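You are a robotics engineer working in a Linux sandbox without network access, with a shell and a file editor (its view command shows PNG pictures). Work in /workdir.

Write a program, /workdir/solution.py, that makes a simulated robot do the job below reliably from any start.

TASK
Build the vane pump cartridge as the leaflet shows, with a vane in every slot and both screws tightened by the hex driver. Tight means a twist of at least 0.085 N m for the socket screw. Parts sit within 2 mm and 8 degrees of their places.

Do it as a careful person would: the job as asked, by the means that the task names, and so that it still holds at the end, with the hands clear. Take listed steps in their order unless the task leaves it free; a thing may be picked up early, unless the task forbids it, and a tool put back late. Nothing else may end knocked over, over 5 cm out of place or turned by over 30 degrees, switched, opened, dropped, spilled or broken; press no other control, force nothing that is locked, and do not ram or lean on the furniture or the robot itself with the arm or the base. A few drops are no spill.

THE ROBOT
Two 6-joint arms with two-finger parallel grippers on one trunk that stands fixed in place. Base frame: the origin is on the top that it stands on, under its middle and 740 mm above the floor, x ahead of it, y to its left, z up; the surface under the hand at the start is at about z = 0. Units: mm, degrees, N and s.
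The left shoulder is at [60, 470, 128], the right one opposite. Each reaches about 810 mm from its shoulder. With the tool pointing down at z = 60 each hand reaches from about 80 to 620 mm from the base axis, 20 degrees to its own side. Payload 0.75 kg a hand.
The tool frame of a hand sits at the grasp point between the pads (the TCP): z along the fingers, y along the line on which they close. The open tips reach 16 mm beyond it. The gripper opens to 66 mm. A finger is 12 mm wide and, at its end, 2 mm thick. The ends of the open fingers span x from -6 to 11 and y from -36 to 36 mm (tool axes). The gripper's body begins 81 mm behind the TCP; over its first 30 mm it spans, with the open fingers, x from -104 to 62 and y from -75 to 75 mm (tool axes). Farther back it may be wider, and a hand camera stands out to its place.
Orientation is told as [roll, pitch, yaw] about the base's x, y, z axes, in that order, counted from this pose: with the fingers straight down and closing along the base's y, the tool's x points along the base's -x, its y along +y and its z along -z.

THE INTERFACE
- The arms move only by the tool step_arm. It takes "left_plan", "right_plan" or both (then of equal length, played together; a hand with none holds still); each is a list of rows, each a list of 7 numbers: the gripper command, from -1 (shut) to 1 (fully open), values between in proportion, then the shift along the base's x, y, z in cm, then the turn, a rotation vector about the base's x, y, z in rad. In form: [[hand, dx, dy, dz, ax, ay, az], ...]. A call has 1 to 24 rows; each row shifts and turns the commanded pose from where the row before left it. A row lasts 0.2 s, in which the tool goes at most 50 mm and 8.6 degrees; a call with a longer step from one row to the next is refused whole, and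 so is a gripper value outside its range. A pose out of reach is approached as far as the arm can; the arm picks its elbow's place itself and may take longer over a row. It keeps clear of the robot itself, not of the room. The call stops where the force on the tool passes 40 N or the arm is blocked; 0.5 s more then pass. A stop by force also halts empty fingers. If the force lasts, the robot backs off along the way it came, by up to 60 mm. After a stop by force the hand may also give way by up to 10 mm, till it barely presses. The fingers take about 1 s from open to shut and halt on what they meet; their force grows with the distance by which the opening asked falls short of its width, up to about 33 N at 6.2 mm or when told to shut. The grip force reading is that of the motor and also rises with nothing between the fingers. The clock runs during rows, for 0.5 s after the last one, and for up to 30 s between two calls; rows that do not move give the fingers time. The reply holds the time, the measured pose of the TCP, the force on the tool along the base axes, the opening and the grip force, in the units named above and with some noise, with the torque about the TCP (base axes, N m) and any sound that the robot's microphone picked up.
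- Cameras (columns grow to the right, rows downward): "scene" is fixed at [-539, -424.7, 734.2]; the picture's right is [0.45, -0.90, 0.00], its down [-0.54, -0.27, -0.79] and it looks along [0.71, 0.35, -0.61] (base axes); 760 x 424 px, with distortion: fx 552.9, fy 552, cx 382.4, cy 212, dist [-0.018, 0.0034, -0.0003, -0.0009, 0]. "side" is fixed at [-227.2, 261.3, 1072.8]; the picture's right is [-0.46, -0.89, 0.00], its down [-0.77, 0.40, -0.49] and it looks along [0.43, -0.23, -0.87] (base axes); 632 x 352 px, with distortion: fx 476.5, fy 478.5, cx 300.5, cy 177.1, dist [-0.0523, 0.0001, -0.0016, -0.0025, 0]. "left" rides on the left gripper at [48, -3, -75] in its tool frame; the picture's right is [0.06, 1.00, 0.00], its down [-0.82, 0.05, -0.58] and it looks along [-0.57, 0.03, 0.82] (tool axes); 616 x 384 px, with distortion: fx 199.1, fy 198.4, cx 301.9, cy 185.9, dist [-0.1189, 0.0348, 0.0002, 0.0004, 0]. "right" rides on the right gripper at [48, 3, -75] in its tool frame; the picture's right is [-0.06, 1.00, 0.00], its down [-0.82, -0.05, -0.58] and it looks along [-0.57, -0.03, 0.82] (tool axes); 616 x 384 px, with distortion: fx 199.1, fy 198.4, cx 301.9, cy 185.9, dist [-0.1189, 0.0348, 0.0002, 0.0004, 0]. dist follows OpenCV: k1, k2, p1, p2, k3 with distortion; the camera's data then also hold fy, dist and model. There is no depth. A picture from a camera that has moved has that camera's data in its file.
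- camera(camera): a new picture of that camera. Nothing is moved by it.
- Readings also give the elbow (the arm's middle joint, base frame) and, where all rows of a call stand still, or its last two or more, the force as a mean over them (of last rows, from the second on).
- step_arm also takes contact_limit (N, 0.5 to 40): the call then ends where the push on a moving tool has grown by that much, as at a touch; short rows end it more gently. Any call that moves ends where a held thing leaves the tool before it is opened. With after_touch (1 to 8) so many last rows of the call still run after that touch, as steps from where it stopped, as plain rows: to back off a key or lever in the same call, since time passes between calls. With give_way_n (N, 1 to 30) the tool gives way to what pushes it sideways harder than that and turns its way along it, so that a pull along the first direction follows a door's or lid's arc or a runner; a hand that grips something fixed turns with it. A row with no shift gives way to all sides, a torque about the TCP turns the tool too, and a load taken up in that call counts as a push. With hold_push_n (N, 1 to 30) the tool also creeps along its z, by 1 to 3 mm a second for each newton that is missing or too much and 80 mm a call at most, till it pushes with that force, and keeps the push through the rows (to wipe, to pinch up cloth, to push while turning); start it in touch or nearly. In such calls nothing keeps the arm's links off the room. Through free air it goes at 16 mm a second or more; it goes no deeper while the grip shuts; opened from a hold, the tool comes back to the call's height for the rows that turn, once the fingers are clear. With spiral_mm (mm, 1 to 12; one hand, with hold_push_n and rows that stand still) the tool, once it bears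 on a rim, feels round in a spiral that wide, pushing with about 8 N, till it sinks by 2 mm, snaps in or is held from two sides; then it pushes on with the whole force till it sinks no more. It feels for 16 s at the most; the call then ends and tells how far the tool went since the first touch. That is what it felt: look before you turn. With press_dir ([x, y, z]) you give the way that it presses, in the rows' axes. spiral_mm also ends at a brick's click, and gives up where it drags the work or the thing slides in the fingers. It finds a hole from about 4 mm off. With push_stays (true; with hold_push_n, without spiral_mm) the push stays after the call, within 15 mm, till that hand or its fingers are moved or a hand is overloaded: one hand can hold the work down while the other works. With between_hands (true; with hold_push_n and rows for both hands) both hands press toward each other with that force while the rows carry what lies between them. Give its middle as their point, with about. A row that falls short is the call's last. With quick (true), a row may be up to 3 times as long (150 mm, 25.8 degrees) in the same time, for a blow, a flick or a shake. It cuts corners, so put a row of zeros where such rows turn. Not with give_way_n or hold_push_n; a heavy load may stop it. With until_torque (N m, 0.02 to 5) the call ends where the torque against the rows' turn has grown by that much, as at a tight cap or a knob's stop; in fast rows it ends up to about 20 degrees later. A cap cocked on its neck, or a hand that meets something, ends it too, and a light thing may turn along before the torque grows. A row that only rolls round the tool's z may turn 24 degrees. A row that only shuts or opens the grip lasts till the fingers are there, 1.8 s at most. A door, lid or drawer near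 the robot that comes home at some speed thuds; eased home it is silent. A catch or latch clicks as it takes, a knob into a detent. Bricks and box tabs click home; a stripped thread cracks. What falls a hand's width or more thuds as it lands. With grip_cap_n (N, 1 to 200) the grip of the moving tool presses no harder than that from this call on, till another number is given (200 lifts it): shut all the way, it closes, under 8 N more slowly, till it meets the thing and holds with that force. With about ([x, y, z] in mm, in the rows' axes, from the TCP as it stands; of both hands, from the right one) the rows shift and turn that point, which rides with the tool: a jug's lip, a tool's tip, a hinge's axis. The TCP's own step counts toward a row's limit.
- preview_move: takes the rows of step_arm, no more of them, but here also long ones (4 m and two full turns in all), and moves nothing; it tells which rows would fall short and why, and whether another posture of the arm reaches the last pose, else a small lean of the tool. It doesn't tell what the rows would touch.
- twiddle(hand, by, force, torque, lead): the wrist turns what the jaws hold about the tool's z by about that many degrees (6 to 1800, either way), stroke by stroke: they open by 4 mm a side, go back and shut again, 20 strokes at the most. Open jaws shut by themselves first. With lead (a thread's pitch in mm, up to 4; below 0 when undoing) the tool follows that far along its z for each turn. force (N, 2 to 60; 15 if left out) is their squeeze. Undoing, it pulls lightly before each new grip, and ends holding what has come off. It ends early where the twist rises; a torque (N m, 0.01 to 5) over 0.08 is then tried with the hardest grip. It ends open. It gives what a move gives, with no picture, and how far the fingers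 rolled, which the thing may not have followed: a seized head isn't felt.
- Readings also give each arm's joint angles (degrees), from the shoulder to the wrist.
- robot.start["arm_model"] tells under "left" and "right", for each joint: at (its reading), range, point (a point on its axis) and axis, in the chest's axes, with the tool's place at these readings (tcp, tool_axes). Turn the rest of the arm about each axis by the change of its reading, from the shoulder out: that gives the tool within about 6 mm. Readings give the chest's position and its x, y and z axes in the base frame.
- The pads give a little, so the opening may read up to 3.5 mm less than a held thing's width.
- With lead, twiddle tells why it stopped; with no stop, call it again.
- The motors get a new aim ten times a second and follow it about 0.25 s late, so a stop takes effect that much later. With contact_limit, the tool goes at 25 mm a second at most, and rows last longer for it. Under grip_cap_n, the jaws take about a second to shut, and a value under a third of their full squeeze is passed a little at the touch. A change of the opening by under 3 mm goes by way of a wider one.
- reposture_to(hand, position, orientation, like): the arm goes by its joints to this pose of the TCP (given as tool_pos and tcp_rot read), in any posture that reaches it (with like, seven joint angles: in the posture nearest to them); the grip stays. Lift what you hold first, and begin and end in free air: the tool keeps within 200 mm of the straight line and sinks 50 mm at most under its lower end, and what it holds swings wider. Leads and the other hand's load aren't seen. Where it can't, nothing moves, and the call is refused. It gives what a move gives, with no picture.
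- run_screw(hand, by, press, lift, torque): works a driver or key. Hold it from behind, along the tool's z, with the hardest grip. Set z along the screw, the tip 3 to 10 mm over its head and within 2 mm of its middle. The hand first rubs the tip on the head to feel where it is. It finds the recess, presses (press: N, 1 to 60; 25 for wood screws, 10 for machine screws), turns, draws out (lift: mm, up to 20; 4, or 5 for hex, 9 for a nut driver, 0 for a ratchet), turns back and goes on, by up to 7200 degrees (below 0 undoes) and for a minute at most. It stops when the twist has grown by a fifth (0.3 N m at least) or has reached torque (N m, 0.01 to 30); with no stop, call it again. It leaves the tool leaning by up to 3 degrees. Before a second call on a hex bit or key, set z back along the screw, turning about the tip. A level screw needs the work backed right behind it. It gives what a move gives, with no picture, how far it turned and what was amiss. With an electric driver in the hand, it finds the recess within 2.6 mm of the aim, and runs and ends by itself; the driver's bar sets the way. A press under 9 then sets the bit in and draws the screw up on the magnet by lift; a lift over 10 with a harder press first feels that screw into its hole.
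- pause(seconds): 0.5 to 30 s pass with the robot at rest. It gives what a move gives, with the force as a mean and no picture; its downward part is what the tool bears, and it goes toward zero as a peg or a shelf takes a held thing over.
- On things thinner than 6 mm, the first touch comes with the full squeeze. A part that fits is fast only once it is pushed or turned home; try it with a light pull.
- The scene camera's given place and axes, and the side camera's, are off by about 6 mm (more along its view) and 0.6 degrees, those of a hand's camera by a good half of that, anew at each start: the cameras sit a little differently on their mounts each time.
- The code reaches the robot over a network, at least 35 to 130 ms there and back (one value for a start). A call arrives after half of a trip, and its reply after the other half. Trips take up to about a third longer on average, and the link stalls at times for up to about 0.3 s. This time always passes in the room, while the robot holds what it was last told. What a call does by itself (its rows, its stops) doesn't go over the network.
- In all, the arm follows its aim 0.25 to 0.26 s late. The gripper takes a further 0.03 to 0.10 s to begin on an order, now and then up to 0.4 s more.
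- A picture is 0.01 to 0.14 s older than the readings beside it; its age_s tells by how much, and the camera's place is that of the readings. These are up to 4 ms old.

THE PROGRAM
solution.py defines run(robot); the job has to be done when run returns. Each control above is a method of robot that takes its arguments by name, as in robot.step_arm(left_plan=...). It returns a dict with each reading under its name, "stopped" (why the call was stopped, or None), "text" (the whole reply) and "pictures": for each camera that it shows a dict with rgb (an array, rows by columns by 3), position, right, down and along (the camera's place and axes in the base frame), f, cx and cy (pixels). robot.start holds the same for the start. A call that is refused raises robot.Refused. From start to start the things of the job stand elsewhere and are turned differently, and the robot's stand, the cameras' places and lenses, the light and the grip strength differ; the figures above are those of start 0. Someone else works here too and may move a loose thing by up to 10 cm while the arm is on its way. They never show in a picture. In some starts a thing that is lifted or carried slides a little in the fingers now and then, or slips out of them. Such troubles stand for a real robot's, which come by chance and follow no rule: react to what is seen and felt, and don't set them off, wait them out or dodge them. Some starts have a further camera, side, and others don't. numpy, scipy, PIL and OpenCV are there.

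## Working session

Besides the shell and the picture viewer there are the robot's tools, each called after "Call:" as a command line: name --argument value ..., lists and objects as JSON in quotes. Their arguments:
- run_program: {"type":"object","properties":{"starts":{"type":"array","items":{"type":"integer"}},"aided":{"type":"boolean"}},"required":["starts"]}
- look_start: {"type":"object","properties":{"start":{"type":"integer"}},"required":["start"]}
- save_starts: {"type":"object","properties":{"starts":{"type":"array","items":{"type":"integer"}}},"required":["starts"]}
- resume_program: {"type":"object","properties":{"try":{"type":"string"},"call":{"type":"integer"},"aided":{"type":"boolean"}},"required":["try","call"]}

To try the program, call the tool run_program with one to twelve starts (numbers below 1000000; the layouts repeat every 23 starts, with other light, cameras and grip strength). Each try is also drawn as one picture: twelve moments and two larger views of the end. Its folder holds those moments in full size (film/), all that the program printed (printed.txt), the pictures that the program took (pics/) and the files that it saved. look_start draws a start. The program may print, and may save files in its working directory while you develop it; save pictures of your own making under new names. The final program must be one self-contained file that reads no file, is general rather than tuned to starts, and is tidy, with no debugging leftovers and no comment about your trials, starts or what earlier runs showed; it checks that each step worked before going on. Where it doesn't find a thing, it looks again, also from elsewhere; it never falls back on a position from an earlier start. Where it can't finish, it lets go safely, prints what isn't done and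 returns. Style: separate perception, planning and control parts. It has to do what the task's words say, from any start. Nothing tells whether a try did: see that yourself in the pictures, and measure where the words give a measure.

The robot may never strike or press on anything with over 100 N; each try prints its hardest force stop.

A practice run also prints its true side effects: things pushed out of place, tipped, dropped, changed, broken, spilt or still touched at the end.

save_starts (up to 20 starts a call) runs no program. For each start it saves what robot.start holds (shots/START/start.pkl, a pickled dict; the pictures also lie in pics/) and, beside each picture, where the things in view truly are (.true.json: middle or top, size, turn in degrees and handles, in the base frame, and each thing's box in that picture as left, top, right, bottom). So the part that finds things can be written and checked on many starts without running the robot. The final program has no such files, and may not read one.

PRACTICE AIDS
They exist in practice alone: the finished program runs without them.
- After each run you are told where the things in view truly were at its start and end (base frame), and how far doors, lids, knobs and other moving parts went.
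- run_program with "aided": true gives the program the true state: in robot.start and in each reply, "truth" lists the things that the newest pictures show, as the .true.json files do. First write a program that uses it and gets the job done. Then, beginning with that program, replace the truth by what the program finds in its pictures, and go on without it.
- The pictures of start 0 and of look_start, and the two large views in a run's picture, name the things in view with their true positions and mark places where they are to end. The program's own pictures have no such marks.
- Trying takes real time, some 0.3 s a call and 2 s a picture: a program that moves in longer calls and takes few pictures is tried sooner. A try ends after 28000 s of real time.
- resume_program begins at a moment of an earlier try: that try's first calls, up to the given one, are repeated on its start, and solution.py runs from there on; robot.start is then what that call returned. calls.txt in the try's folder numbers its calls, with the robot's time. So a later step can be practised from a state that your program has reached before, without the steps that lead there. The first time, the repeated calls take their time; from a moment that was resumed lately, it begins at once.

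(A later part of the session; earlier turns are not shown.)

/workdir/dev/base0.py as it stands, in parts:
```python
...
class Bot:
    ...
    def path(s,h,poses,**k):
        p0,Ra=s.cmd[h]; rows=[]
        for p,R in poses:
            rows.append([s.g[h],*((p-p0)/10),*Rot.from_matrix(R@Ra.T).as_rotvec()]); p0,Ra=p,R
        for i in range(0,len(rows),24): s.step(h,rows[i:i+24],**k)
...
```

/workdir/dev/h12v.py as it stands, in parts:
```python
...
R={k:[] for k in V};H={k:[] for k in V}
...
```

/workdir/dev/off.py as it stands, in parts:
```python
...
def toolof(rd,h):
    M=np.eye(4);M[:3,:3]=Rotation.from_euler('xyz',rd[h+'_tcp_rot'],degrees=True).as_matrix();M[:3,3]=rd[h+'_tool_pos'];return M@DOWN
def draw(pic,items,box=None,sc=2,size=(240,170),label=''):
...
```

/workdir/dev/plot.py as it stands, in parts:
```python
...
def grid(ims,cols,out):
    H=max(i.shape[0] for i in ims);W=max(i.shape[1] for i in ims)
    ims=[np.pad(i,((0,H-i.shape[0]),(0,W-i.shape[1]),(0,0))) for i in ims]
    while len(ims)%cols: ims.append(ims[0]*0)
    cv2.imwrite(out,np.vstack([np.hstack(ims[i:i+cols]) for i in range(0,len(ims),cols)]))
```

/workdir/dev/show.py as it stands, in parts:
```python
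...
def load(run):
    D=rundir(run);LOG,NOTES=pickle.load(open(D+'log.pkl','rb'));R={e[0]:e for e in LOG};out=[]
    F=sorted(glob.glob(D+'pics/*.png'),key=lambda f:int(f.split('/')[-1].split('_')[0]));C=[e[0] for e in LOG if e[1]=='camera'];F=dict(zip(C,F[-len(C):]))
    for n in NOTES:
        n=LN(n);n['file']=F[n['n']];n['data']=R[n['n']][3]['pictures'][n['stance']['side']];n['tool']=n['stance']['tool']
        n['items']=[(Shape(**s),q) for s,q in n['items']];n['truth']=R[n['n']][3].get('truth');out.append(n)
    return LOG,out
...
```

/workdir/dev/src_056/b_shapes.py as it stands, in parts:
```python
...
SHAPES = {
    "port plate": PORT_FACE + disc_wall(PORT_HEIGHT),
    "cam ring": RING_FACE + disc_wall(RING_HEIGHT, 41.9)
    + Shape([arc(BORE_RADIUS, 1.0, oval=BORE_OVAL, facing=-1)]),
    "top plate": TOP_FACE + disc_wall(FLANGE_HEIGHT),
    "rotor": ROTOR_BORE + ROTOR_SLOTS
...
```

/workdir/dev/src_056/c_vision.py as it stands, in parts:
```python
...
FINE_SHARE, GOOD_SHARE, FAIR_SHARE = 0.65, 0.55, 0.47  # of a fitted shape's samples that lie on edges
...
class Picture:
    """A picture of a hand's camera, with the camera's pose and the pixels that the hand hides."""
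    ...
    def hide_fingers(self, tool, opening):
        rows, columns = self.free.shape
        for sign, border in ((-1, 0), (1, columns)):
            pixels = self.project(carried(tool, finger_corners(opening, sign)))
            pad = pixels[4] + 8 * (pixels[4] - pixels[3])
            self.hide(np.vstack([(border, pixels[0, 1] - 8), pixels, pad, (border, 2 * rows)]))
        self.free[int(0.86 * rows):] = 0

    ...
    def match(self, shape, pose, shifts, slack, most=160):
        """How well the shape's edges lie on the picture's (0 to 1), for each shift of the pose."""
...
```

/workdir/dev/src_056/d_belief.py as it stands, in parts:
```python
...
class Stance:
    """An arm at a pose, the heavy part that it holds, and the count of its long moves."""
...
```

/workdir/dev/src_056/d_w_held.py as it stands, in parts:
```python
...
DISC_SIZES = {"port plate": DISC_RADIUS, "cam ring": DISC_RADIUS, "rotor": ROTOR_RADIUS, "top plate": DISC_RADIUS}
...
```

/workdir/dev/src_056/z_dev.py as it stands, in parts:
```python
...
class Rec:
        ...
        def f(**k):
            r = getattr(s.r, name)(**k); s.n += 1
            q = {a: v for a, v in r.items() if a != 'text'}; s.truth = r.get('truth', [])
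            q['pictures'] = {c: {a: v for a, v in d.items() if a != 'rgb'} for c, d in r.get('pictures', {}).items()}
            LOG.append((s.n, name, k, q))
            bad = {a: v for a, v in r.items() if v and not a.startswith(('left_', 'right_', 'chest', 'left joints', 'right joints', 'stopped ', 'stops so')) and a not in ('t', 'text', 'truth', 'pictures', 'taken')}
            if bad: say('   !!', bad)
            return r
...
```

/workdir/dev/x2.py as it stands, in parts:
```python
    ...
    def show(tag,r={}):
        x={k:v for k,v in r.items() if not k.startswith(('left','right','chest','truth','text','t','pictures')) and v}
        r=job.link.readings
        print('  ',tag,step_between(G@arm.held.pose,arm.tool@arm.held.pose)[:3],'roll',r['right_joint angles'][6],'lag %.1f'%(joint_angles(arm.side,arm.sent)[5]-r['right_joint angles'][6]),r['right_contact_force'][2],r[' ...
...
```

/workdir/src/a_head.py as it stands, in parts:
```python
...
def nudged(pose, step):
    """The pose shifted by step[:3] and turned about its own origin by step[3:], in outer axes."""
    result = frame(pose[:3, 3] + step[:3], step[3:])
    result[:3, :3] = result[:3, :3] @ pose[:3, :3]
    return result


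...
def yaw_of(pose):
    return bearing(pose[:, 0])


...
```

```bash
cd /workdir && cat src/e_z_handling.py | sed -n 1,120p; sed -n 1,75p src/a_head.py
```

```text
# ============================================================================
# PLANNING: GRIPS, SEATS AND THE PLACE OF WORK
# ============================================================================

ALL_ROUND = range(0, 360, 30)
LEAN, STEEP_LEAN = 15.0, 35.0  # a leaning hand reaches things that stand close to its shoulder
VANE_LEAN = 6.0


def grip_poses(tip_height, yaws, x=0.0, lean=0.0):
    """Poses of the tool, pointing down, with the middle of its fingertips at (x, 0, tip_height)."""
    return [upright(x, 0, tip_height, yaw) @ DOWN @ frame(turn=(0, lean, 0)) @ frame((-TIP_X, 0, -TIP_Z))
            for yaw in yaws]


def bore_radius(angle):
    return BORE_RADIUS + BORE_OVAL * np.cos(np.radians(2 * angle))


def wall_grips(angles, lean=0.0):
    """Grips across the cam ring's wall; leaning fingers go less deep into its bore."""
    return [upright(yaw=angle) @ backed(grip, lean / 7 - 15) for angle in angles
            for grip in grip_poses(RING_HEIGHT, (90, 270), (DISC_RADIUS + bore_radius(angle)) / 2, lean)]


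@dataclass
class Handling:
    """How a part is taken and fitted."""
    grips: list  # poses of the tool in the part's frame
    spare_grips: list
    widths: tuple  # the range in which the opening reads with the part in the fingers
    opening: float  # of the fingers as they come down round the part and as they let go
    height: float
    drawn: float  # how deep it stands in its block
    mouth: float  # how high above its seat it first meets the cartridge
    plunge: float  # how far it is led on from there
    caught: float  # how much of that way shows that it has gone in
    overdrive: float  # how far the command may run ahead of the tool on that way


HANDLING = {
    "port plate": Handling(grip_poses(17, ALL_ROUND), grip_poses(18, ALL_ROUND, lean=LEAN),
                           (12, 18), 34, SHAFT_TOP, drawn=0, mouth=0, plunge=0, caught=0, overdrive=9),
    "pin": Handling(grip_poses(26, ALL_ROUND), [],
                    (5, 9), 22, PIN_LENGTH, drawn=14, mouth=10, plunge=10, caught=5.5, overdrive=6),
    "rotor": Handling(grip_poses(8, SLOT_ANGLES + 18), grip_poses(8, SLOT_ANGLES + 18, lean=LEAN),
                      (42, 49), 60, RING_HEIGHT, drawn=0, mouth=18, plunge=18, caught=12, overdrive=8),
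    "cam ring": Handling(wall_grips((45, 225)), wall_grips((0, 90, 135, 180, 270, 315)),
                         (12, 21), 30, RING_HEIGHT, drawn=0, mouth=30, plunge=13, caught=10, overdrive=6),
    "vane": Handling(grip_poses(13, (0, 180)), [],
                     (0.8, 4), 14, VANE_HEIGHT, drawn=6, mouth=20, plunge=8, caught=4.5, overdrive=4),
    "top plate": Handling(grip_poses(13, ALL_ROUND), grip_poses(14, ALL_ROUND, lean=LEAN),
                          (32, 39), 52, HUB_TOP, drawn=0, mouth=10, plunge=10, caught=6.5, overdrive=7),
    "screw": Handling(grip_poses(33, range(0, 360, 15)), [],
                      (7, 11), 22, SCREW_LENGTH, drawn=14, mouth=30, plunge=29, caught=22, overdrive=5),
    "hex driver": Handling([grip @ frame((TIP_X, 0, 0)) for grip in grip_poses(84, range(15, 360, 30))], [],
                           (19, 26), 44, DRIVER_LENGTH, drawn=30, mouth=0, plunge=0, caught=0, overdrive=4),
}
SLIDING_GRIPS = {  # these lean too far for lifting a disc, but serve to slide it out of a tight place
    "port plate": grip_poses(20, ALL_ROUND, lean=STEEP_LEAN),
    "rotor": grip_poses(8, SLOT_ANGLES + 18, lean=STEEP_LEAN),
    "cam ring": wall_grips(range(0, 360, 45), LEAN) + wall_grips(range(0, 360, 45), STEEP_LEAN),
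    "top plate": grip_poses(16, ALL_ROUND, lean=STEEP_LEAN),
}
REACH_WITH_DRIVER, REACH_WITH_PART = 515.0, 535.0  # from a shoulder, along the bench
ROD_ASIDE = 22.0  # a held rod shows against the bare bench this far out from a screw's hole


def nearest_side(pose):
    return min(SHOULDERS, key=lambda side: norm(SHOULDERS[side] - pose[:3, 3]))


def seats(bench, kind, number):
    """The poses, all as good as each other, in which a part may end."""
    if kind == "pin":
        return [upright(*PIN_HOLES[number], SOCKET_FLOOR, yaw) for yaw in range(0, 360, 20)]
    if kind == "screw":
        return [upright(*SCREW_HOLES[number], PORT_HEIGHT, yaw) for yaw in range(0, 360, 20)]
    if kind == "vane":
        slot = bench.rotor @ upright(yaw=SLOT_ANGLES[number])
        to_ring = bore_radius(yaw_of(slot)) - slot[:2, 0] @ slot[:2, 3]
        return [slot @ upright(min(18.9, 6.2 + to_ring / 2), yaw=yaw) for yaw in (0, 180)]
    if kind == "rotor":
        return [upright(z=PORT_HEIGHT, yaw=yaw) for yaw in SLOT_ANGLES]
    return [upright(z=PORT_HEIGHT if kind == "cam ring" else RING_TOP, yaw=yaw) for yaw in (0, 180)]


def offered(kind, seat):
    """The pose in which a part is offered to its seat.

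    Where the bore is wide a vane leans outward, so that it lands at the slot's inner end.
    """
    outward = bearing(seat[:, 3])
    leans = kind == "vane" and seat[2, 3] > SOCKET_FLOOR and bore_radius(outward) > 25.2
    return nudged(seat, np.r_[0, 0, 0, polar(VANE_LEAN * leans, outward + 90), 0])


def view_cost(tool):
    """Favours a tool pose, in the work's frame, that has the camera over the work's middle."""
    return norm(carried(tool, (40, 0, 0))[:2]) / 25


def work_spot(bench):
    """Where the port plate is best built on: clear of the rest, and in easy reach of its arms.

    On a new spot it is turned to have both screws equally far from the arm that tightens them.
    """
    plate = bench.pose("port plate")
    spots = np.vstack([plate[:2, 3], list(itertools.product(range(125, 251, 5), range(-160, 161, 5)))])
    cost = 0.03 * norm(spots - plate[:2, 3], axis=1) + 0.1 * np.maximum(0, 150 - spots[:, 0])
    cost[1:] += 8
    for name in set(THINGS) - {"port plate"}:
        pose = bench.pose(name)
        cost += np.maximum(0, norm(spots - SHOULDERS[nearest_side(pose)][:2], axis=1) - REACH_WITH_PART)
        x, y, radius, _, top = np.transpose(Shape(drums=bulk(bench, name, False)).at(pose).drums)[:, :, None]
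        gaps = np.hypot(spots[:, 0] - x, spots[:, 1] - y) - radius - DISC_RADIUS
        cost += 1000 * (gaps.min(0) < 8) + 3 * np.maximum(0, 22 - gaps.min(0))
        cost += 0.5 * (np.maximum(0, 90 - gaps) * (top > 100)).max(0)
    shoulder = SHOULDERS[nearest_side(bench.pose("screw block"))][:2]
    reach = norm(spots - shoulder, axis=1) + 15
"""Builds the vane pump cartridge with two arms.

The leaflet's order is: port plate, two pins, rotor, cam ring, ten vanes, top
plate, two screws. The hex driver then tightens the screws and is put back.

PERCEPTION  fits edge models of the parts to the pictures of the hand cameras
            and learns from each fit how far the arms' readings are off.
PLANNING    picks hands, grips and ways that are in reach and clear.
CONTROL     brings the soft arms to a pose by their readings, grips and presses.
THE JOB     takes the steps in order and checks each one before the next.

Lengths are in mm, angles in degrees; a pose is a 4 x 4 matrix.
"""
import itertools
from collections import Counter
from contextlib import suppress
from dataclasses import dataclass, field, replace
from functools import cached_property, partial

import cv2
import numpy as np
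from numpy.linalg import inv, norm
from scipy.linalg import solve_triangular
from scipy.spatial.transform import Rotation


class Trouble(Exception):
    """The job cannot be finished."""


class Setback(Exception):
    """An attempt at a step failed; the step can be tried again."""


class Lost(Setback):
    """The named thing is not where it was."""


class Dropped(Setback):
    """The thing in the hand has left the fingers."""


# ============================================================================
# GEOMETRY
# ============================================================================

UP = np.array([0.0, 0.0, 1.0])
DOWN = np.diag([-1.0, 1.0, -1.0, 1.0])  # the tool's axes with the fingers straight down


def frame(position=(0, 0, 0), turn=(0, 0, 0)):
    """The pose with this position and rotation vector."""
    pose = np.eye(4)
    pose[:3, :3] = cv2.Rodrigues(np.radians(np.array(turn, float)))[0]
    pose[:3, 3] = position
    return pose


def upright(x=0.0, y=0.0, z=0.0, yaw=0.0):
    return frame((x, y, z), (0, 0, yaw))


def nudged(pose, step):
    """The pose shifted by step[:3] and turned about its own origin by step[3:], in outer axes."""
    result = frame(pose[:3, 3] + step[:3], step[3:])
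    result[:3, :3] = result[:3, :3] @ pose[:3, :3]
    return result


def step_between(start, end):
    """The step that nudges one pose into the other."""
    turn = Rotation.from_matrix(end[:3, :3] @ start[:3, :3].T).as_rotvec(degrees=True)
    return np.r_[end[:3, 3] - start[:3, 3], turn]
```

```bash
cd /workdir && cat > dev/h1.py <<'E'
exec(open('/workdir/dev/show.py').read().split("if __name__")[0])
LOG,N=load('064s131');ims=[]
def fresh(n):
    d=dict(n['data']);d['rgb']=cv2.imread(n['file'])[...,::-1]
    p=Picture(d,n['camera'],Stance(**n['stance']));p.hide_fingers(n['tool'],n['opening']);return p
for n in N:
    if n['n'] in (173,175,177,192,196,211):
        p=fresh(n);h=n['held'];tr=[t for t in n['truth'] if t['name']=='cam ring']
        print(n['n'],h['measured'],yaw_of(n['tool']@h['pose']),yaw_of(n['items'][0][1]) if n['items'] else None,[(t['name'],t['yaw'],t['centre']) for t in n['truth'] if t['name'] in('cam ring','port plate')])
        ims.append(draw(p,[(SHAPES['cam ring'],n['tool']@h['pose'])],(130,40,500,330),1.7,label=str(n['n'])))
grid(ims,3)
E
python3 dev/h1.py; grep -n "SQUEEZE_SHIFT" src/*.py; sed -n 150,218p src/e_z_handling.py
```

```text
173 False 48.534172946580554 49.08666703841813 [('port plate', -130.0, [154.0, 22.0, 16.0]), ('cam ring', 42.0, [185.0, 94.0, 87.0])]
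175 False 48.81921181155644 49.0353711134157 [('port plate', -130.0, [154.0, 22.0, 16.0]), ('cam ring', 42.0, [184.0, 94.0, 81.0])]
177 True 46.88245296692252 49.07758105861679 [('port plate', -130.0, [154.0, 22.0, 16.0]), ('cam ring', 42.0, [208.0, 70.0, 77.0])]
196 False 48.75928837726018 48.61943983081029 [('port plate', -130.0, [154.0, 22.0, 16.0]), ('cam ring', 49.0, [169.0, 96.0, 74.0])]
211 True 47.353180415463754 48.90535990640969 [('port plate', -131.0, [154.0, 21.0, 16.0]), ('cam ring', 48.0, [170.0, 96.0, 78.0])]
src/a_head.py:196:SQUEEZE_SHIFT = np.array([0, -0.3, 0, 0, 0, 0])  # one finger gives more than the other
src/g_job.py:218:        arm.held = Held(kind, nudged(inv(grip), slip + SQUEEZE_SHIFT), arm.opening, socket)


def bit_pose(held, number, yaw, height, aside):
    """The upright tool pose, in the port plate's frame, with the bit's tip over a screw or out beside it."""
    hole = SCREW_HOLES[number]
    return upright(*polar(norm(hole) + aside, bearing(hole)), height, yaw) @ DOWN @ frame(-held[:3, 3])


def press_points(kind):
    """Where a fingertip presses a part home."""
    radius = {"rotor": 17, "cam ring": 34, "top plate": 13}.get(kind, 0)
    return [upright(*polar(radius, angle), HANDLING[kind].height) for angle in ((0, 180, 90, 270) if radius else [0])]


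def taking_cost(planner, side, kind, pose):
    """How awkward it is to take a part that stands at this pose."""
    handling = HANDLING[kind]
    return min(planner.cost(side, pose @ grip, hand_points(handling.opening))
               for grip in handling.grips + handling.spare_grips)


def easy_spot(bench, name, kind, sockets, urge):
    """The nearest free place for a thing at which the parts in its sockets are easy to take.

    urge counts against its present place.
    """
    pose, planner = bench.pose(name), Planner(bench, name)
    side, outline = nearest_side(pose), BODIES[name][0]
    least_room = min(8.0, planner.room(pose, outline))
    low, high = min(pose[0, 3], 60), max(pose[0, 3], 230)

    def cost(shift):
        spot = upright(*shift) @ pose
        room = min(planner.room(upright(*share * shift) @ pose, outline) for share in (0.3, 0.6, 1))
        if room < least_room or not low <= spot[0, 3] <= high:
            return np.inf
        worst = max(taking_cost(planner, side, kind, spot @ socket) for socket in sockets)
        return worst + (6 + 0.4 * norm(shift) if shift.any() else urge)

    shifts = [np.zeros(2)] + [polar(way, angle) for way in range(20, 101, 10) for angle in range(0, 360, 20)]
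    return upright(*min(shifts, key=cost)) @ pose


def survey_pose(side, x, y, height=300):
    """The tool with its camera at a point, looking down and toward the middle of the bench."""
    tool = upright(yaw=-90 * np.sign(SHOULDERS[side][1])) @ DOWN @ frame(turn=(0, 7, 0))
    return in_reach(side, frame((x, y, height) - (tool @ CAMERA_MOUNTS[side])[:3, 3]) @ tool, 0.95)


def survey_poses(side, second_round=False):
    views = (((60, 300), (110, 90), (210, 130), (280, 300)) if second_round
             else ((220, 380), (130, 270), (130, 160), (150, 50)))
    return [survey_pose(side, x, y * np.sign(SHOULDERS[side][1])) for x, y in views]


def search_poses(side, pose, fallen):
    """Views of the place where a thing was: close ones if it fell there, wide ones if it is gone."""
    outward = polar(1, bearing(SHOULDERS[side] - pose[:3, 3]))
    if fallen:
        return [survey_pose(side, *pose[:2, 3] + way * outward, height)
                for way, height in ((30, 200), (70, 220), (30, 260), (60, 300))]
    return sorted(survey_poses(side) + survey_poses(side, True),
                  key=lambda view: norm((view - pose)[:2, 3] - 90 * outward))


def rest_pose(side):
    return upright(250, 0.93 * SHOULDERS[side][1], 220) @ DOWN
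```

View /workdir/v/a.png

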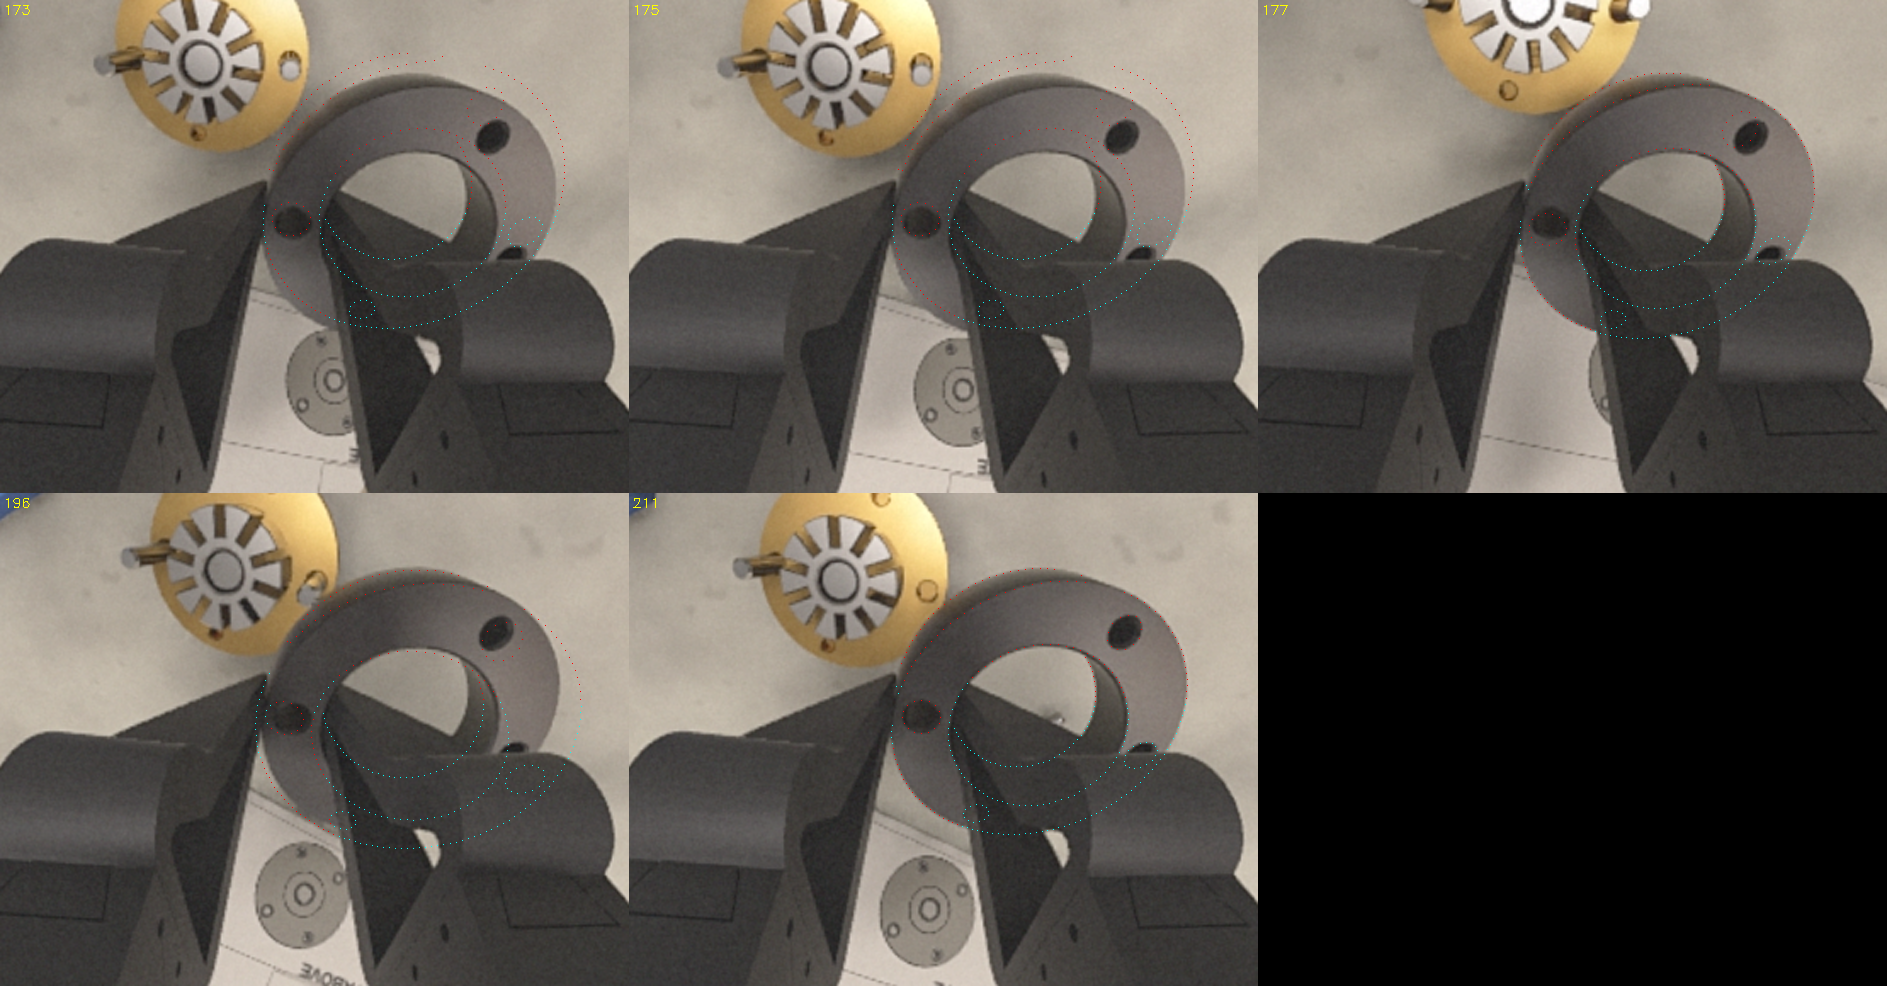

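```bash
cd /workdir && cat > dev/h2.py <<'E'
exec(open('/workdir/dev/show.py').read().split("if __name__")[0])
import re,os
out=[]
for D in sorted(sum((glob.glob(f'/workdir/runs/{r}_start*/') for r in ('042','043','044','045','056','059','062','064')),[])):
    if not os.path.exists(D+'log.pkl'): continue
    run=D.split('/')[-2];LOG,N=load(run);R={e[0]:e for e in LOG};NN={n['n']:n for n in N}
    F=sorted(glob.glob(D+'pics/*.png'),key=lambda f:int(f.split('/')[-1].split('_')[0]));C=[e[0] for e in LOG if e[1]=='camera'];F=dict(zip(C,F[-len(C):]))
    mounts={n['stance']['side']:inv(n['tool'])@n['camera'] for n in N};last=None
    for l in open(D+'said.txt'):
        m=re.match(r'\s*(\d+)\s+held (cam ring|top plate|rotor|port plate) (\d+) (\d+) \[(.*)\]',l)
        if 'gripped' in l: last=None
        if not m: continue
        k=int(m[1]);hits,shown=int(m[3]),int(m[4]);step=np.array(m[5].split(),float);ok=hits/(shown+5)>GOOD_SHARE
        side=R[k][2]['camera'];rd=R[k][3];first=last is None
        j=k
        while side+'_tool_pos' not in R[j][3]: j-=1
        tool=toolof(R[j][3],side)
        if k in NN and NN[k]['held']:
            after=NN[k]['held']['pose'];prior=nudged(after,-step) if ok else after
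        elif last is not None: prior=last;after=nudged(prior,step) if ok else prior
        else: continue
        last=after
        out.append(dict(run=run,n=k,name=m[2],hits=hits,shown=shown,prior=prior,after=after,tool=tool,camera=tool@mounts[side],side=side,data=rd['pictures'][side],file=F[k],opening=R[j][3][side+'_grip_width'],first=first,step=step))
pickle.dump(out,open('dev/held_discs.pkl','wb'));print(len(out))
for name in DISC_SIZES:
    s=np.array([o['hits']/(o['shown']+5) for o in out if o['name']==name])
    if len(s): print(name,len(s),np.percentile(s,[0,2,5,10,25,50,75,100]))
for o in out:
    if o['hits']/(o['shown']+5)<.7: print(o['run'],o['n'],o['name'],o['hits'],o['shown'],o['first'],o['step'])
E
python3 dev/h2.py
```

```text
730
cam ring 294 [0.35 0.52 0.62 0.63 0.67 0.72 0.78 0.88]
rotor 197 [0.57 0.61 0.66 0.68 0.72 0.78 0.85 0.92]
top plate 239 [0.58 0.63 0.65 0.67 0.71 0.75 0.79 0.88]
042_start81 159 cam ring 119 170 True [-4.46  0.01 -0.53  0.05  0.05  5.68]
042_start81 161 cam ring 121 170 False [ 0.05 -0.03  0.02 -0.05  0.08 -0.  ]
042_start81 170 cam ring 117 168 False [-0.45  0.36  0.14 -0.38 -1.1   0.33]
042_start81 172 cam ring 114 163 False [-0.43  0.28  0.04 -0.54 -1.03  0.62]
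042_start83 160 cam ring 127 181 True [ 1.71  0.44  2.49 -0.31  1.69 -1.02]
042_start83 162 cam ring 123 181 False [-0.01 -0.01  0.03  0.08 -0.13  0.  ]
042_start83 171 cam ring 118 182 False [-0.13  0.07 -0.01  0.26 -0.28  0.27]
042_start86 479 top plate 143 210 True [ 0.4   0.41 -0.    0.09  0.62 -0.19]
042_start86 481 top plate 149 210 False [ 0.05  0.04 -0.05  0.02 -0.05  0.05]
042_start86 498 top plate 143 208 False [-0.14 -0.03  0.37 -0.55 -0.41 -0.04]
042_start87 138 rotor 123 181 True [1.22 0.15 4.22 0.26 2.08 0.1 ]
042_start87 141 rotor 130 181 False [-0.06 -0.08  0.15  0.32 -0.01  0.22]
042_start87 143 rotor 130 182 False [ 0.   -0.14 -0.07  0.32 -0.04  0.18]
042_start87 145 rotor 126 181 False [ 0.06  0.06 -0.04 -0.15  0.11 -0.16]
042_start87 170 cam ring 117 177 True [ 0.97  0.06  3.55 -0.12  1.23 -0.43]
042_start87 172 cam ring 118 177 False [ 0.01 -0.    0.04 -0.01  0.05 -0.05]
042_start87 174 cam ring 121 178 False [ 0.52  0.4  -0.17 -0.45  1.36  0.17]
042_start88 120 rotor 116 167 True [ 0.52  0.44 -0.58  0.05  1.83 -0.61]
042_start88 122 rotor 111 166 False [ 0.64  0.32 -0.78 -0.51  0.8  -0.21]
042_start88 124 rotor 116 167 False [ 0.84 -0.16 -1.13  0.12  0.31  0.15]
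042_start88 152 cam ring 111 177 True [ 0.57  0.36 -0.12 -0.54  0.7   2.28]
042_start88 154 cam ring 116 180 False [ 0.06  0.03 -0.02 -0.14 -0.07  0.01]
042_start88 156 cam ring 111 178 False [-0.03  0.   -0.01  0.06 -0.04  0.01]
042_start88 163 cam ring 126 180 False [ 0.38  0.3   0.04  0.5   0.04 -0.26]
042_start89 464 top plate 149 209 True [ 0.37  0.53 -0.15 -0.27 -0.14 -0.27]
042_start89 468 top plate 147 209 False [ 0.01  0.01 -0.02 -0.06 -0.02  0.04]
042_start90 504 top plate 149 211 True [ 0.66  0.46 -0.5  -0.    0.12 -0.15]
042_start92 156 cam ring 120 180 True [ 0.69  0.1  -0.03 -0.24  0.18  1.53]
042_start92 158 cam ring 115 180 False [ 0.04  0.01 -0.   -0.05 -0.02  0.08]
042_start92 160 cam ring 112 181 False [-0.11  0.07  0.01 -0.36 -0.44 -0.04]
042_start92 162 cam ring 99 180 False [-0.17 -0.17  0.07 -0.1  -0.59 -0.06]
042_start92 172 cam ring 129 181 False [ 0.58  0.46 -0.07 -0.01  1.29 -0.29]
043_start101 123 rotor 123 177 True [-0.19  0.48 -0.3   0.02  1.68 -0.1 ]
043_start101 125 rotor 125 177 False [ 0.1  -0.02 -0.13  0.35  0.21  0.38]
043_start101 126 rotor 120 177 False [ 0.04 -0.02 -0.03 -0.15  0.12  0.2 ]
043_start101 149 cam ring 115 164 True [-2.61  0.21 -0.07  0.21  0.58  5.06]
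043_start101 151 cam ring 111 167 False [ 0.12 -0.1   0.08  0.12  0.27 -0.13]
043_start102 157 cam ring 113 172 True [ 0.49  0.36  0.74 -0.8   0.42  0.96]
043_start102 159 cam ring 114 173 False [-0.01  0.01  0.04  0.09  0.16  0.14]
043_start102 161 cam ring 111 173 False [ 0.06  0.02 -0.01 -0.06  0.14  0.16]
043_start37 174 cam ring 122 179 True [ 0.83  0.51  0.08 -0.41  0.09  1.89]
043_start37 177 cam ring 123 181 False [ 0.07  0.05 -0.02 -0.08  0.07  0.05]
043_start37 507 top plate 137 194 False [ 0.19  0.12 -0.19  0.22  0.2  -0.21]
043_start85 148 rotor 124 177 True [0.15 0.09 0.08 1.25 1.04 1.18]
043_start85 150 rotor 116 178 False [-0.14 -0.05  0.12  0.31 -0.19 -0.22]
043_start85 151 rotor 106 178 False [-0.17 -0.08  0.21 -0.29 -0.08 -0.24]
043_start85 174 cam ring 57 156 True [-3.27 -1.71 -0.89 -3.28 -1.12  0.03]
043_start85 176 cam ring 102 159 False [-5.27  0.1  -0.27 -1.03 -0.54  6.73]
043_start93 118 rotor 120 176 True [ 0.08 -0.09 -0.05  0.09  0.52 -0.06]
043_start93 480 top plate 136 208 True [ 0.17  0.09 -0.07 -0.36  0.54 -0.25]
043_start93 482 top plate 136 206 False [ 0.05  0.08 -0.09  0.28  0.2  -0.03]
043_start93 484 top plate 131 204 False [ 0.05 -0.08 -0.06  0.17  0.14  0.17]
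043_start93 501 top plate 139 202 False [ 0.19  0.01  0.38 -0.71  0.39 -0.26]
043_start94 174 cam ring 108 163 True [ 0.13  0.38  0.29  0.33 -0.83 -0.83]
043_start94 176 cam ring 105 166 False [-0.19 -0.14  2.88  0.29  0.78 -0.01]
043_start94 178 cam ring 109 168 False [-0.27 -0.24  0.02 -1.17  0.39 -1.39]
043_start98 170 cam ring 119 176 True [ 0.95  0.44 -0.19 -0.51  0.33  0.57]
043_start98 172 cam ring 117 176 False [ 0.05 -0.03  0.08 -0.06  0.21 -0.26]
043_start98 174 cam ring 122 176 False [ 0.12  0.1  -0.11 -0.24  0.18 -0.09]
043_start98 188 cam ring 118 178 False [ 0.04  0.05  0.03  0.13 -0.62  0.65]
043_start99 137 cam ring 121 173 True [ 0.46  0.23 -0.05 -0.75 -0.8   3.1 ]
044_start103 134 rotor 122 175 True [-0.16  0.01  0.11  0.03 -0.74  0.6 ]
044_start103 138 rotor 125 175 False [ 0.07  0.17 -0.14 -0.66 -0.2  -0.06]
044_start103 162 cam ring 105 161 True [-4.    0.24  0.54  0.12 -0.15  5.47]
044_start103 164 cam ring 106 153 False [-0.26  0.15  0.09 -0.87 -1.28  1.06]
044_start103 166 cam ring 104 157 False [ 0.31 -0.18  0.15 -0.13  0.71  0.13]
044_start103 169 cam ring 106 157 False [-0.02  0.   -0.02 -0.01 -0.06 -0.06]
044_start103 433 top plate 147 212 False [-0.01 -0.1   0.1  -0.47 -0.12  2.77]
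044_start104 129 rotor 125 177 True [ 0.36  0.44 -1.03  0.    1.32 -0.21]
044_start104 159 cam ring 117 163 False [ 0.01 -0.02 -0.01 -0.1   0.12 -0.07]
044_start105 574 top plate 150 212 False [-0.01 -0.01 -0.07  0.02 -0.09  0.02]
044_start106 151 cam ring 124 181 False [-0.08 -0.05  0.06  0.13 -0.31  0.01]
044_start106 160 cam ring 129 183 False [-0.16 -0.    0.02  0.15 -0.35 -0.05]
044_start106 439 top plate 148 208 False [-0.11 -0.02  0.15 -0.14 -0.15  0.06]
044_start106 440 top plate 149 209 False [ 0.02  0.03  0.   -0.13  0.07 -0.36]
044_start107 132 rotor 124 174 False [-0.21 -0.07  0.2   0.18 -0.34 -0.04]
044_start107 498 top plate 129 210 True [-0.11  0.35 -0.64  0.35 -0.27  0.38]
044_start107 500 top plate 133 210 False [ 0.01  0.04 -0.03  0.18  0.17 -0.31]
044_start107 511 top plate 145 210 False [-0.03 -0.06  0.27  0.27 -0.19  0.53]
044_start108 155 cam ring 60 164 True [-4.65 -0.86 -0.34 -2.16 -0.35 -0.57]
044_start109 466 top plate 140 209 True [ 0.31  0.37 -0.18 -0.1   0.49  0.16]
044_start109 468 top plate 147 209 False [-0.14 -0.11  0.27 -0.19 -0.23 -0.49]
044_start110 137 rotor 125 176 False [ 0.04 -0.01 -0.1   0.16 -0.02  0.06]
044_start111 120 rotor 119 170 False [0.15 0.01 0.02 0.35 0.63 0.02]
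044_start111 122 rotor 108 170 False [-0.21  0.07  0.29 -0.48 -0.37 -0.21]
044_start111 144 cam ring 104 162 True [-4.15  0.02  0.59  0.47  0.38  7.4 ]
044_start111 146 cam ring 108 163 False [ 0.22 -0.26 -0.04  0.16  0.59 -0.13]
044_start111 148 cam ring 106 161 False [-0.07  0.18  0.23 -0.16 -0.19  0.59]
044_start112 123 rotor 116 167 True [-1.03  0.65 -0.68  0.77  0.79 -0.03]
044_start112 125 rotor 119 167 False [ 0.77 -0.13 -0.8   0.31  0.33 -0.28]
044_start112 150 cam ring 124 176 True [ 1.48  0.61 -0.39 -0.61  1.08  2.09]
044_start112 152 cam ring 118 176 False [ 0.03 -0.01  0.05 -0.06  0.03  0.08]
044_start112 154 cam ring 123 177 False [-0.01 -0.05  0.03  0.21 -0.35  0.38]
044_start112 160 cam ring 114 177 False [ 0.09  0.03  0.09 -0.18 -0.06  0.28]
044_start112 457 top plate 143 209 True [-0.08  0.59 -0.66 -0.57 -0.23 -0.43]
044_start112 459 top plate 142 208 False [ 0.02  0.01 -0.1  -0.05  0.19  0.1 ]
044_start112 461 top plate 142 208 False [-0.07 -0.06  0.12  0.01 -0.06 -0.08]
044_start112 471 top plate 142 207 False [-0.2   0.    0.68 -0.24  0.15  0.05]
044_start113 158 cam ring 122 177 True [ 1.85  0.59 -0.65 -0.63  1.27  2.  ]
044_start113 160 cam ring 121 176 False [ 0.09  0.05 -0.    0.08 -0.22  0.58]
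044_start113 164 cam ring 119 176 False [ 0.04  0.02 -0.05  0.07  0.16 -0.07]
044_start113 172 cam ring 123 174 False [-0.08 -0.03  0.15  0.34 -0.63  0.54]
044_start114 178 cam ring 105 169 True [-3.39  0.1   0.8  -0.27 -0.28  3.77]
044_start114 181 cam ring 113 166 False [ 0.09 -0.07 -0.16  0.49  0.92  1.9 ]
044_start114 184 cam ring 104 168 False [ 0.42 -0.3   0.03  0.14  0.78  0.2 ]
045_start117 174 cam ring 128 182 True [ 1.25  0.51  0.24 -0.47  0.62  0.96]
045_start117 176 cam ring 123 183 False [-0.03 -0.01  0.02  0.06  0.15 -0.02]
045_start117 178 cam ring 128 182 False [-0.02 -0.03 -0.   -0.18 -0.26 -0.07]
045_start117 188 cam ring 122 182 False [ 0.05  0.03  0.11  0.25 -0.32  0.59]
045_start117 493 top plate 137 201 True [-0.3   0.44 -0.87  0.06  0.42 -0.44]
045_start117 495 top plate 143 202 False [ 0.    0.    0.02 -0.23 -0.15  0.15]
045_start117 497 top plate 139 200 False [ 0.01 -0.04 -0.07  0.38  0.1   0.02]
045_start117 502 top plate 130 200 False [-0.08 -0.    0.47 -0.27  0.28 -0.05]
045_start118 106 rotor 120 174 False [ 0.12 -0.07 -0.12  0.33  0.16  0.29]
045_start118 468 top plate 142 200 False [-0.01  0.   -0.03 -0.16  0.07  0.4 ]
045_start119 196 cam ring 121 176 True [ 0.83  0.58 -0.32 -0.22  1.19  0.97]
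045_start119 198 cam ring 125 176 False [-0.05 -0.02  0.03  0.07 -0.13  0.01]
045_start119 212 cam ring 120 177 False [-0.15 -0.12  0.13  0.22 -0.76  0.5 ]
045_start119 581 top plate 145 207 False [-0.17  0.07  0.43 -0.54 -0.34  0.08]
045_start120 148 cam ring 119 172 True [ 1.39  0.52 -0.4  -0.2   0.38  2.38]
045_start120 150 cam ring 120 176 False [ 0.09  0.04 -0.01 -0.1   0.11  0.09]
045_start120 161 cam ring 118 175 False [-0.07  0.01  0.19  0.46 -0.04  0.7 ]
045_start120 470 top plate 136 197 True [-0.02  0.48 -0.81  0.41  0.4  -0.36]
045_start120 472 top plate 133 195 False [-0.11 -0.04  0.   -0.39 -0.03  0.21]
045_start121 163 cam ring 118 169 True [ 0.49  0.45 -0.   -0.55  0.59  1.08]
045_start122 142 cam ring 133 187 True [ 1.35  0.34 -0.39 -0.11  0.4   2.16]
045_start122 144 cam ring 131 186 False [ 0.07  0.01  0.03 -0.17  0.47 -0.17]
045_start122 146 cam ring 131 188 False [ 0.09  0.    0.07  0.19 -0.14  0.08]
045_start122 148 cam ring 133 187 False [ 0.22  0.17 -0.07 -0.2   0.67 -2.39]
045_start122 452 top plate 128 195 True [-0.07  0.26 -0.48  0.02 -0.05  0.28]
045_start122 457 top plate 126 195 False [-0.03 -0.01  0.07  0.31  0.06  0.35]
045_start123 126 cam ring 130 183 True [ 1.35  0.28 -0.75  0.04  0.6   1.34]
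045_start123 128 cam ring 120 184 False [ 0.05  0.    0.05  0.18  0.17 -0.  ]
045_start123 130 cam ring 130 183 False [ 0.14  0.1   0.07 -0.12  0.72 -0.14]
045_start123 143 cam ring 126 186 False [ 0.05  0.11  0.04  0.02 -0.05  0.11]
045_start124 117 rotor 100 169 True [-0.35  0.22  0.1  -0.13  1.49 -0.39]
045_start124 119 rotor 115 169 False [ 0.85 -0.1  -0.46  0.22  1.49  0.68]
045_start124 121 rotor 118 169 False [ 0.07  0.17 -0.07 -0.39  0.24 -0.46]
045_start124 145 cam ring 103 164 True [-3.38 -0.03  2.36  0.41  3.64  8.19]
045_start124 147 cam ring 116 165 False [ 0.39 -0.29 -0.07  0.27  0.93 -0.27]
045_start124 149 cam ring 109 163 False [-0.39  0.26  0.06 -0.27 -0.74  0.2 ]
045_start125 145 rotor 120 171 True [-0.31  0.57  3.15 -0.    1.59 -0.22]
045_start125 185 cam ring 117 181 True [ 0.6   0.4  -0.19 -0.24  0.33  2.03]
045_start125 187 cam ring 122 177 False [ 0.03  0.04  0.04  0.56 -0.47 -0.3 ]
045_start125 189 cam ring 125 179 False [ 0.    0.   -0.01  0.06  0.08  0.2 ]
045_start126 151 cam ring 107 148 False [-0.04  0.05  0.04 -0.06 -0.07  0.01]
056_start115 162 cam ring 123 174 False [-0.08  0.    0.1   0.25 -0.38 -0.37]
056_start121 162 cam ring 117 165 True [ 1.7   0.51 -0.08 -0.21  0.02  2.42]
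056_start121 167 cam ring 118 170 False [ 0.15  0.09 -0.1  -0.48  0.66 -0.63]
056_start121 169 cam ring 122 170 False [ 0.05 -0.    0.01  0.01 -0.04  0.08]
062_start119 294 top plate 140 201 False [ 0.01 -0.09  0.06 -0.13 -0.22  0.26]
064_start107 531 top plate 150 210 False [ 0.01  0.   -0.07  0.11  0.09 -0.09]
064_start112 155 rotor 113 168 True [-0.47  0.45  0.65 -0.23  1.04  0.27]
064_start112 157 rotor 118 168 False [ 0.15  0.02 -0.06 -0.06  0.31  0.11]
064_start112 158 rotor 120 168 False [ 0.02 -0.09 -0.08  0.24 -0.08  0.05]
064_start112 181 cam ring 119 173 True [ 1.8   0.6  -0.54 -0.38  0.41  3.27]
064_start112 183 cam ring 110 173 False [-0.06 -0.01 -0.04 -0.18 -0.01 -0.14]
064_start112 185 cam ring 119 175 False [ 0.1   0.05  0.04 -0.04  0.51 -0.12]
064_start112 196 cam ring 117 175 False [ 0.03 -0.01  0.1   0.05 -0.6   0.52]
064_start112 495 top plate 149 208 False [ 0.01 -0.02 -0.07  0.06  0.11  0.05]
064_start112 497 top plate 143 209 False [-0.03 -0.03  0.09  0.14 -0.12  0.07]
064_start113 152 cam ring 125 175 True [ 1.03  0.46 -0.33 -0.23  0.41  0.68]
064_start113 154 cam ring 123 173 False [-0.01  0.01  0.05  0.04 -0.1   0.02]
064_start113 158 cam ring 120 175 False [-0.01 -0.01  0.03 -0.06  0.43 -0.16]
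064_start113 455 top plate 147 210 False [-0.07 -0.    0.12 -0.36 -0.17  0.22]
064_start125 143 rotor 121 168 True [-0.82  0.66 -0.24 -0.6  -0.35  0.19]
064_start125 185 cam ring 119 180 True [ 0.23  0.22  0.2  -0.43  0.11  0.38]
064_start125 187 cam ring 118 181 False [ 0.07  0.05  0.01 -0.01 -0.04  0.07]
064_start125 189 cam ring 116 181 False [-0.04 -0.04  0.01  0.01 -0.02 -0.04]
064_start127 180 cam ring 108 159 True [-4.04 -0.07 -0.11  0.27 -0.01  5.71]
064_start127 182 cam ring 109 155 False [-0.35  0.19  0.08 -0.23 -0.8   0.23]
064_start128 125 rotor 110 175 True [ 0.34  0.61 -0.92 -0.17  1.53 -0.24]
064_start128 127 rotor 109 175 False [ 0.15 -0.12 -0.13  0.35  0.05 -0.02]
064_start128 129 rotor 109 176 False [-0.56  0.05  0.58 -0.27 -0.57  0.21]
064_start128 131 rotor 112 176 False [-0.    0.05  0.02 -0.23  0.06  0.05]
064_start128 166 cam ring 116 166 True [ 1.18  0.51 -0.21 -0.23  0.85  2.02]
064_start128 168 cam ring 116 169 False [-0.05  0.02 -0.01  0.26  1.14 -0.58]
064_start128 170 cam ring 107 168 False [ 0.22  0.09  0.04 -0.51 -0.04 -0.02]
064_start128 172 cam ring 108 168 False [-0.05 -0.04 -0.02 -0.1  -0.28  0.09]
064_start128 183 cam ring 115 167 False [-0.13 -0.08  0.13  0.34 -0.84  0.64]
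064_start128 490 top plate 149 208 True [ 0.4   0.5  -0.02  0.37  0.64  0.72]
064_start128 493 top plate 130 205 False [ 0.05  0.24 -0.18 -0.01  0.21 -0.23]
064_start128 505 top plate 137 206 False [ 0.24  0.26 -0.58  0.02  0.57 -0.17]
064_start129 177 cam ring 131 184 False [ 0.01  0.07 -0.   -0.08 -0.03 -0.04]
064_start131 173 cam ring 67 162 True [-4.21 -1.06 -0.46 -2.13 -0.56 -0.71]
064_start131 175 cam ring 62 163 False [-3.79 -1.4  -0.72 -2.03 -0.65 -0.11]
064_start131 177 cam ring 108 166 False [-5.1  -0.13 -0.13 -0.7  -0.36  2.29]
064_start131 196 cam ring 63 152 False [ 0.5  -1.08 -0.17  1.83  0.68  1.35]
064_start131 198 cam ring 60 141 False [-0.31  1.69  0.92  0.87 -1.06 -0.49]
064_start132 170 cam ring 117 167 True [-0.21  0.59 -0.78 -0.26  0.49 -2.89]
064_start132 172 cam ring 118 167 False [-0.    0.01 -0.    0.03  0.01 -0.02]
064_start132 477 top plate 144 208 True [ 0.43  0.34 -0.03 -0.3   0.33  1.11]
064_start132 479 top plate 137 211 False [ 0.09  0.06 -0.09  0.27  0.17 -0.06]
064_start132 481 top plate 124 210 False [ 0.21 -0.05 -0.41  0.18  0.21 -0.33]
064_start132 492 top plate 143 209 False [-0.09 -0.11  0.48  0.28  0.29 -0.28]
064_start89 494 top plate 148 209 True [ 0.26  0.48 -0.55 -0.46 -0.16 -0.15]
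064_start90 459 top plate 137 210 True [ 0.06  0.37 -0.41  0.18  0.11  0.31]
064_start90 461 top plate 139 210 False [-0.02  0.02  0.05  0.03 -0.05  0.03]
064_start90 463 top plate 144 210 False [ 0.01 -0.01 -0.01 -0.03 -0.04 -0.04]
```

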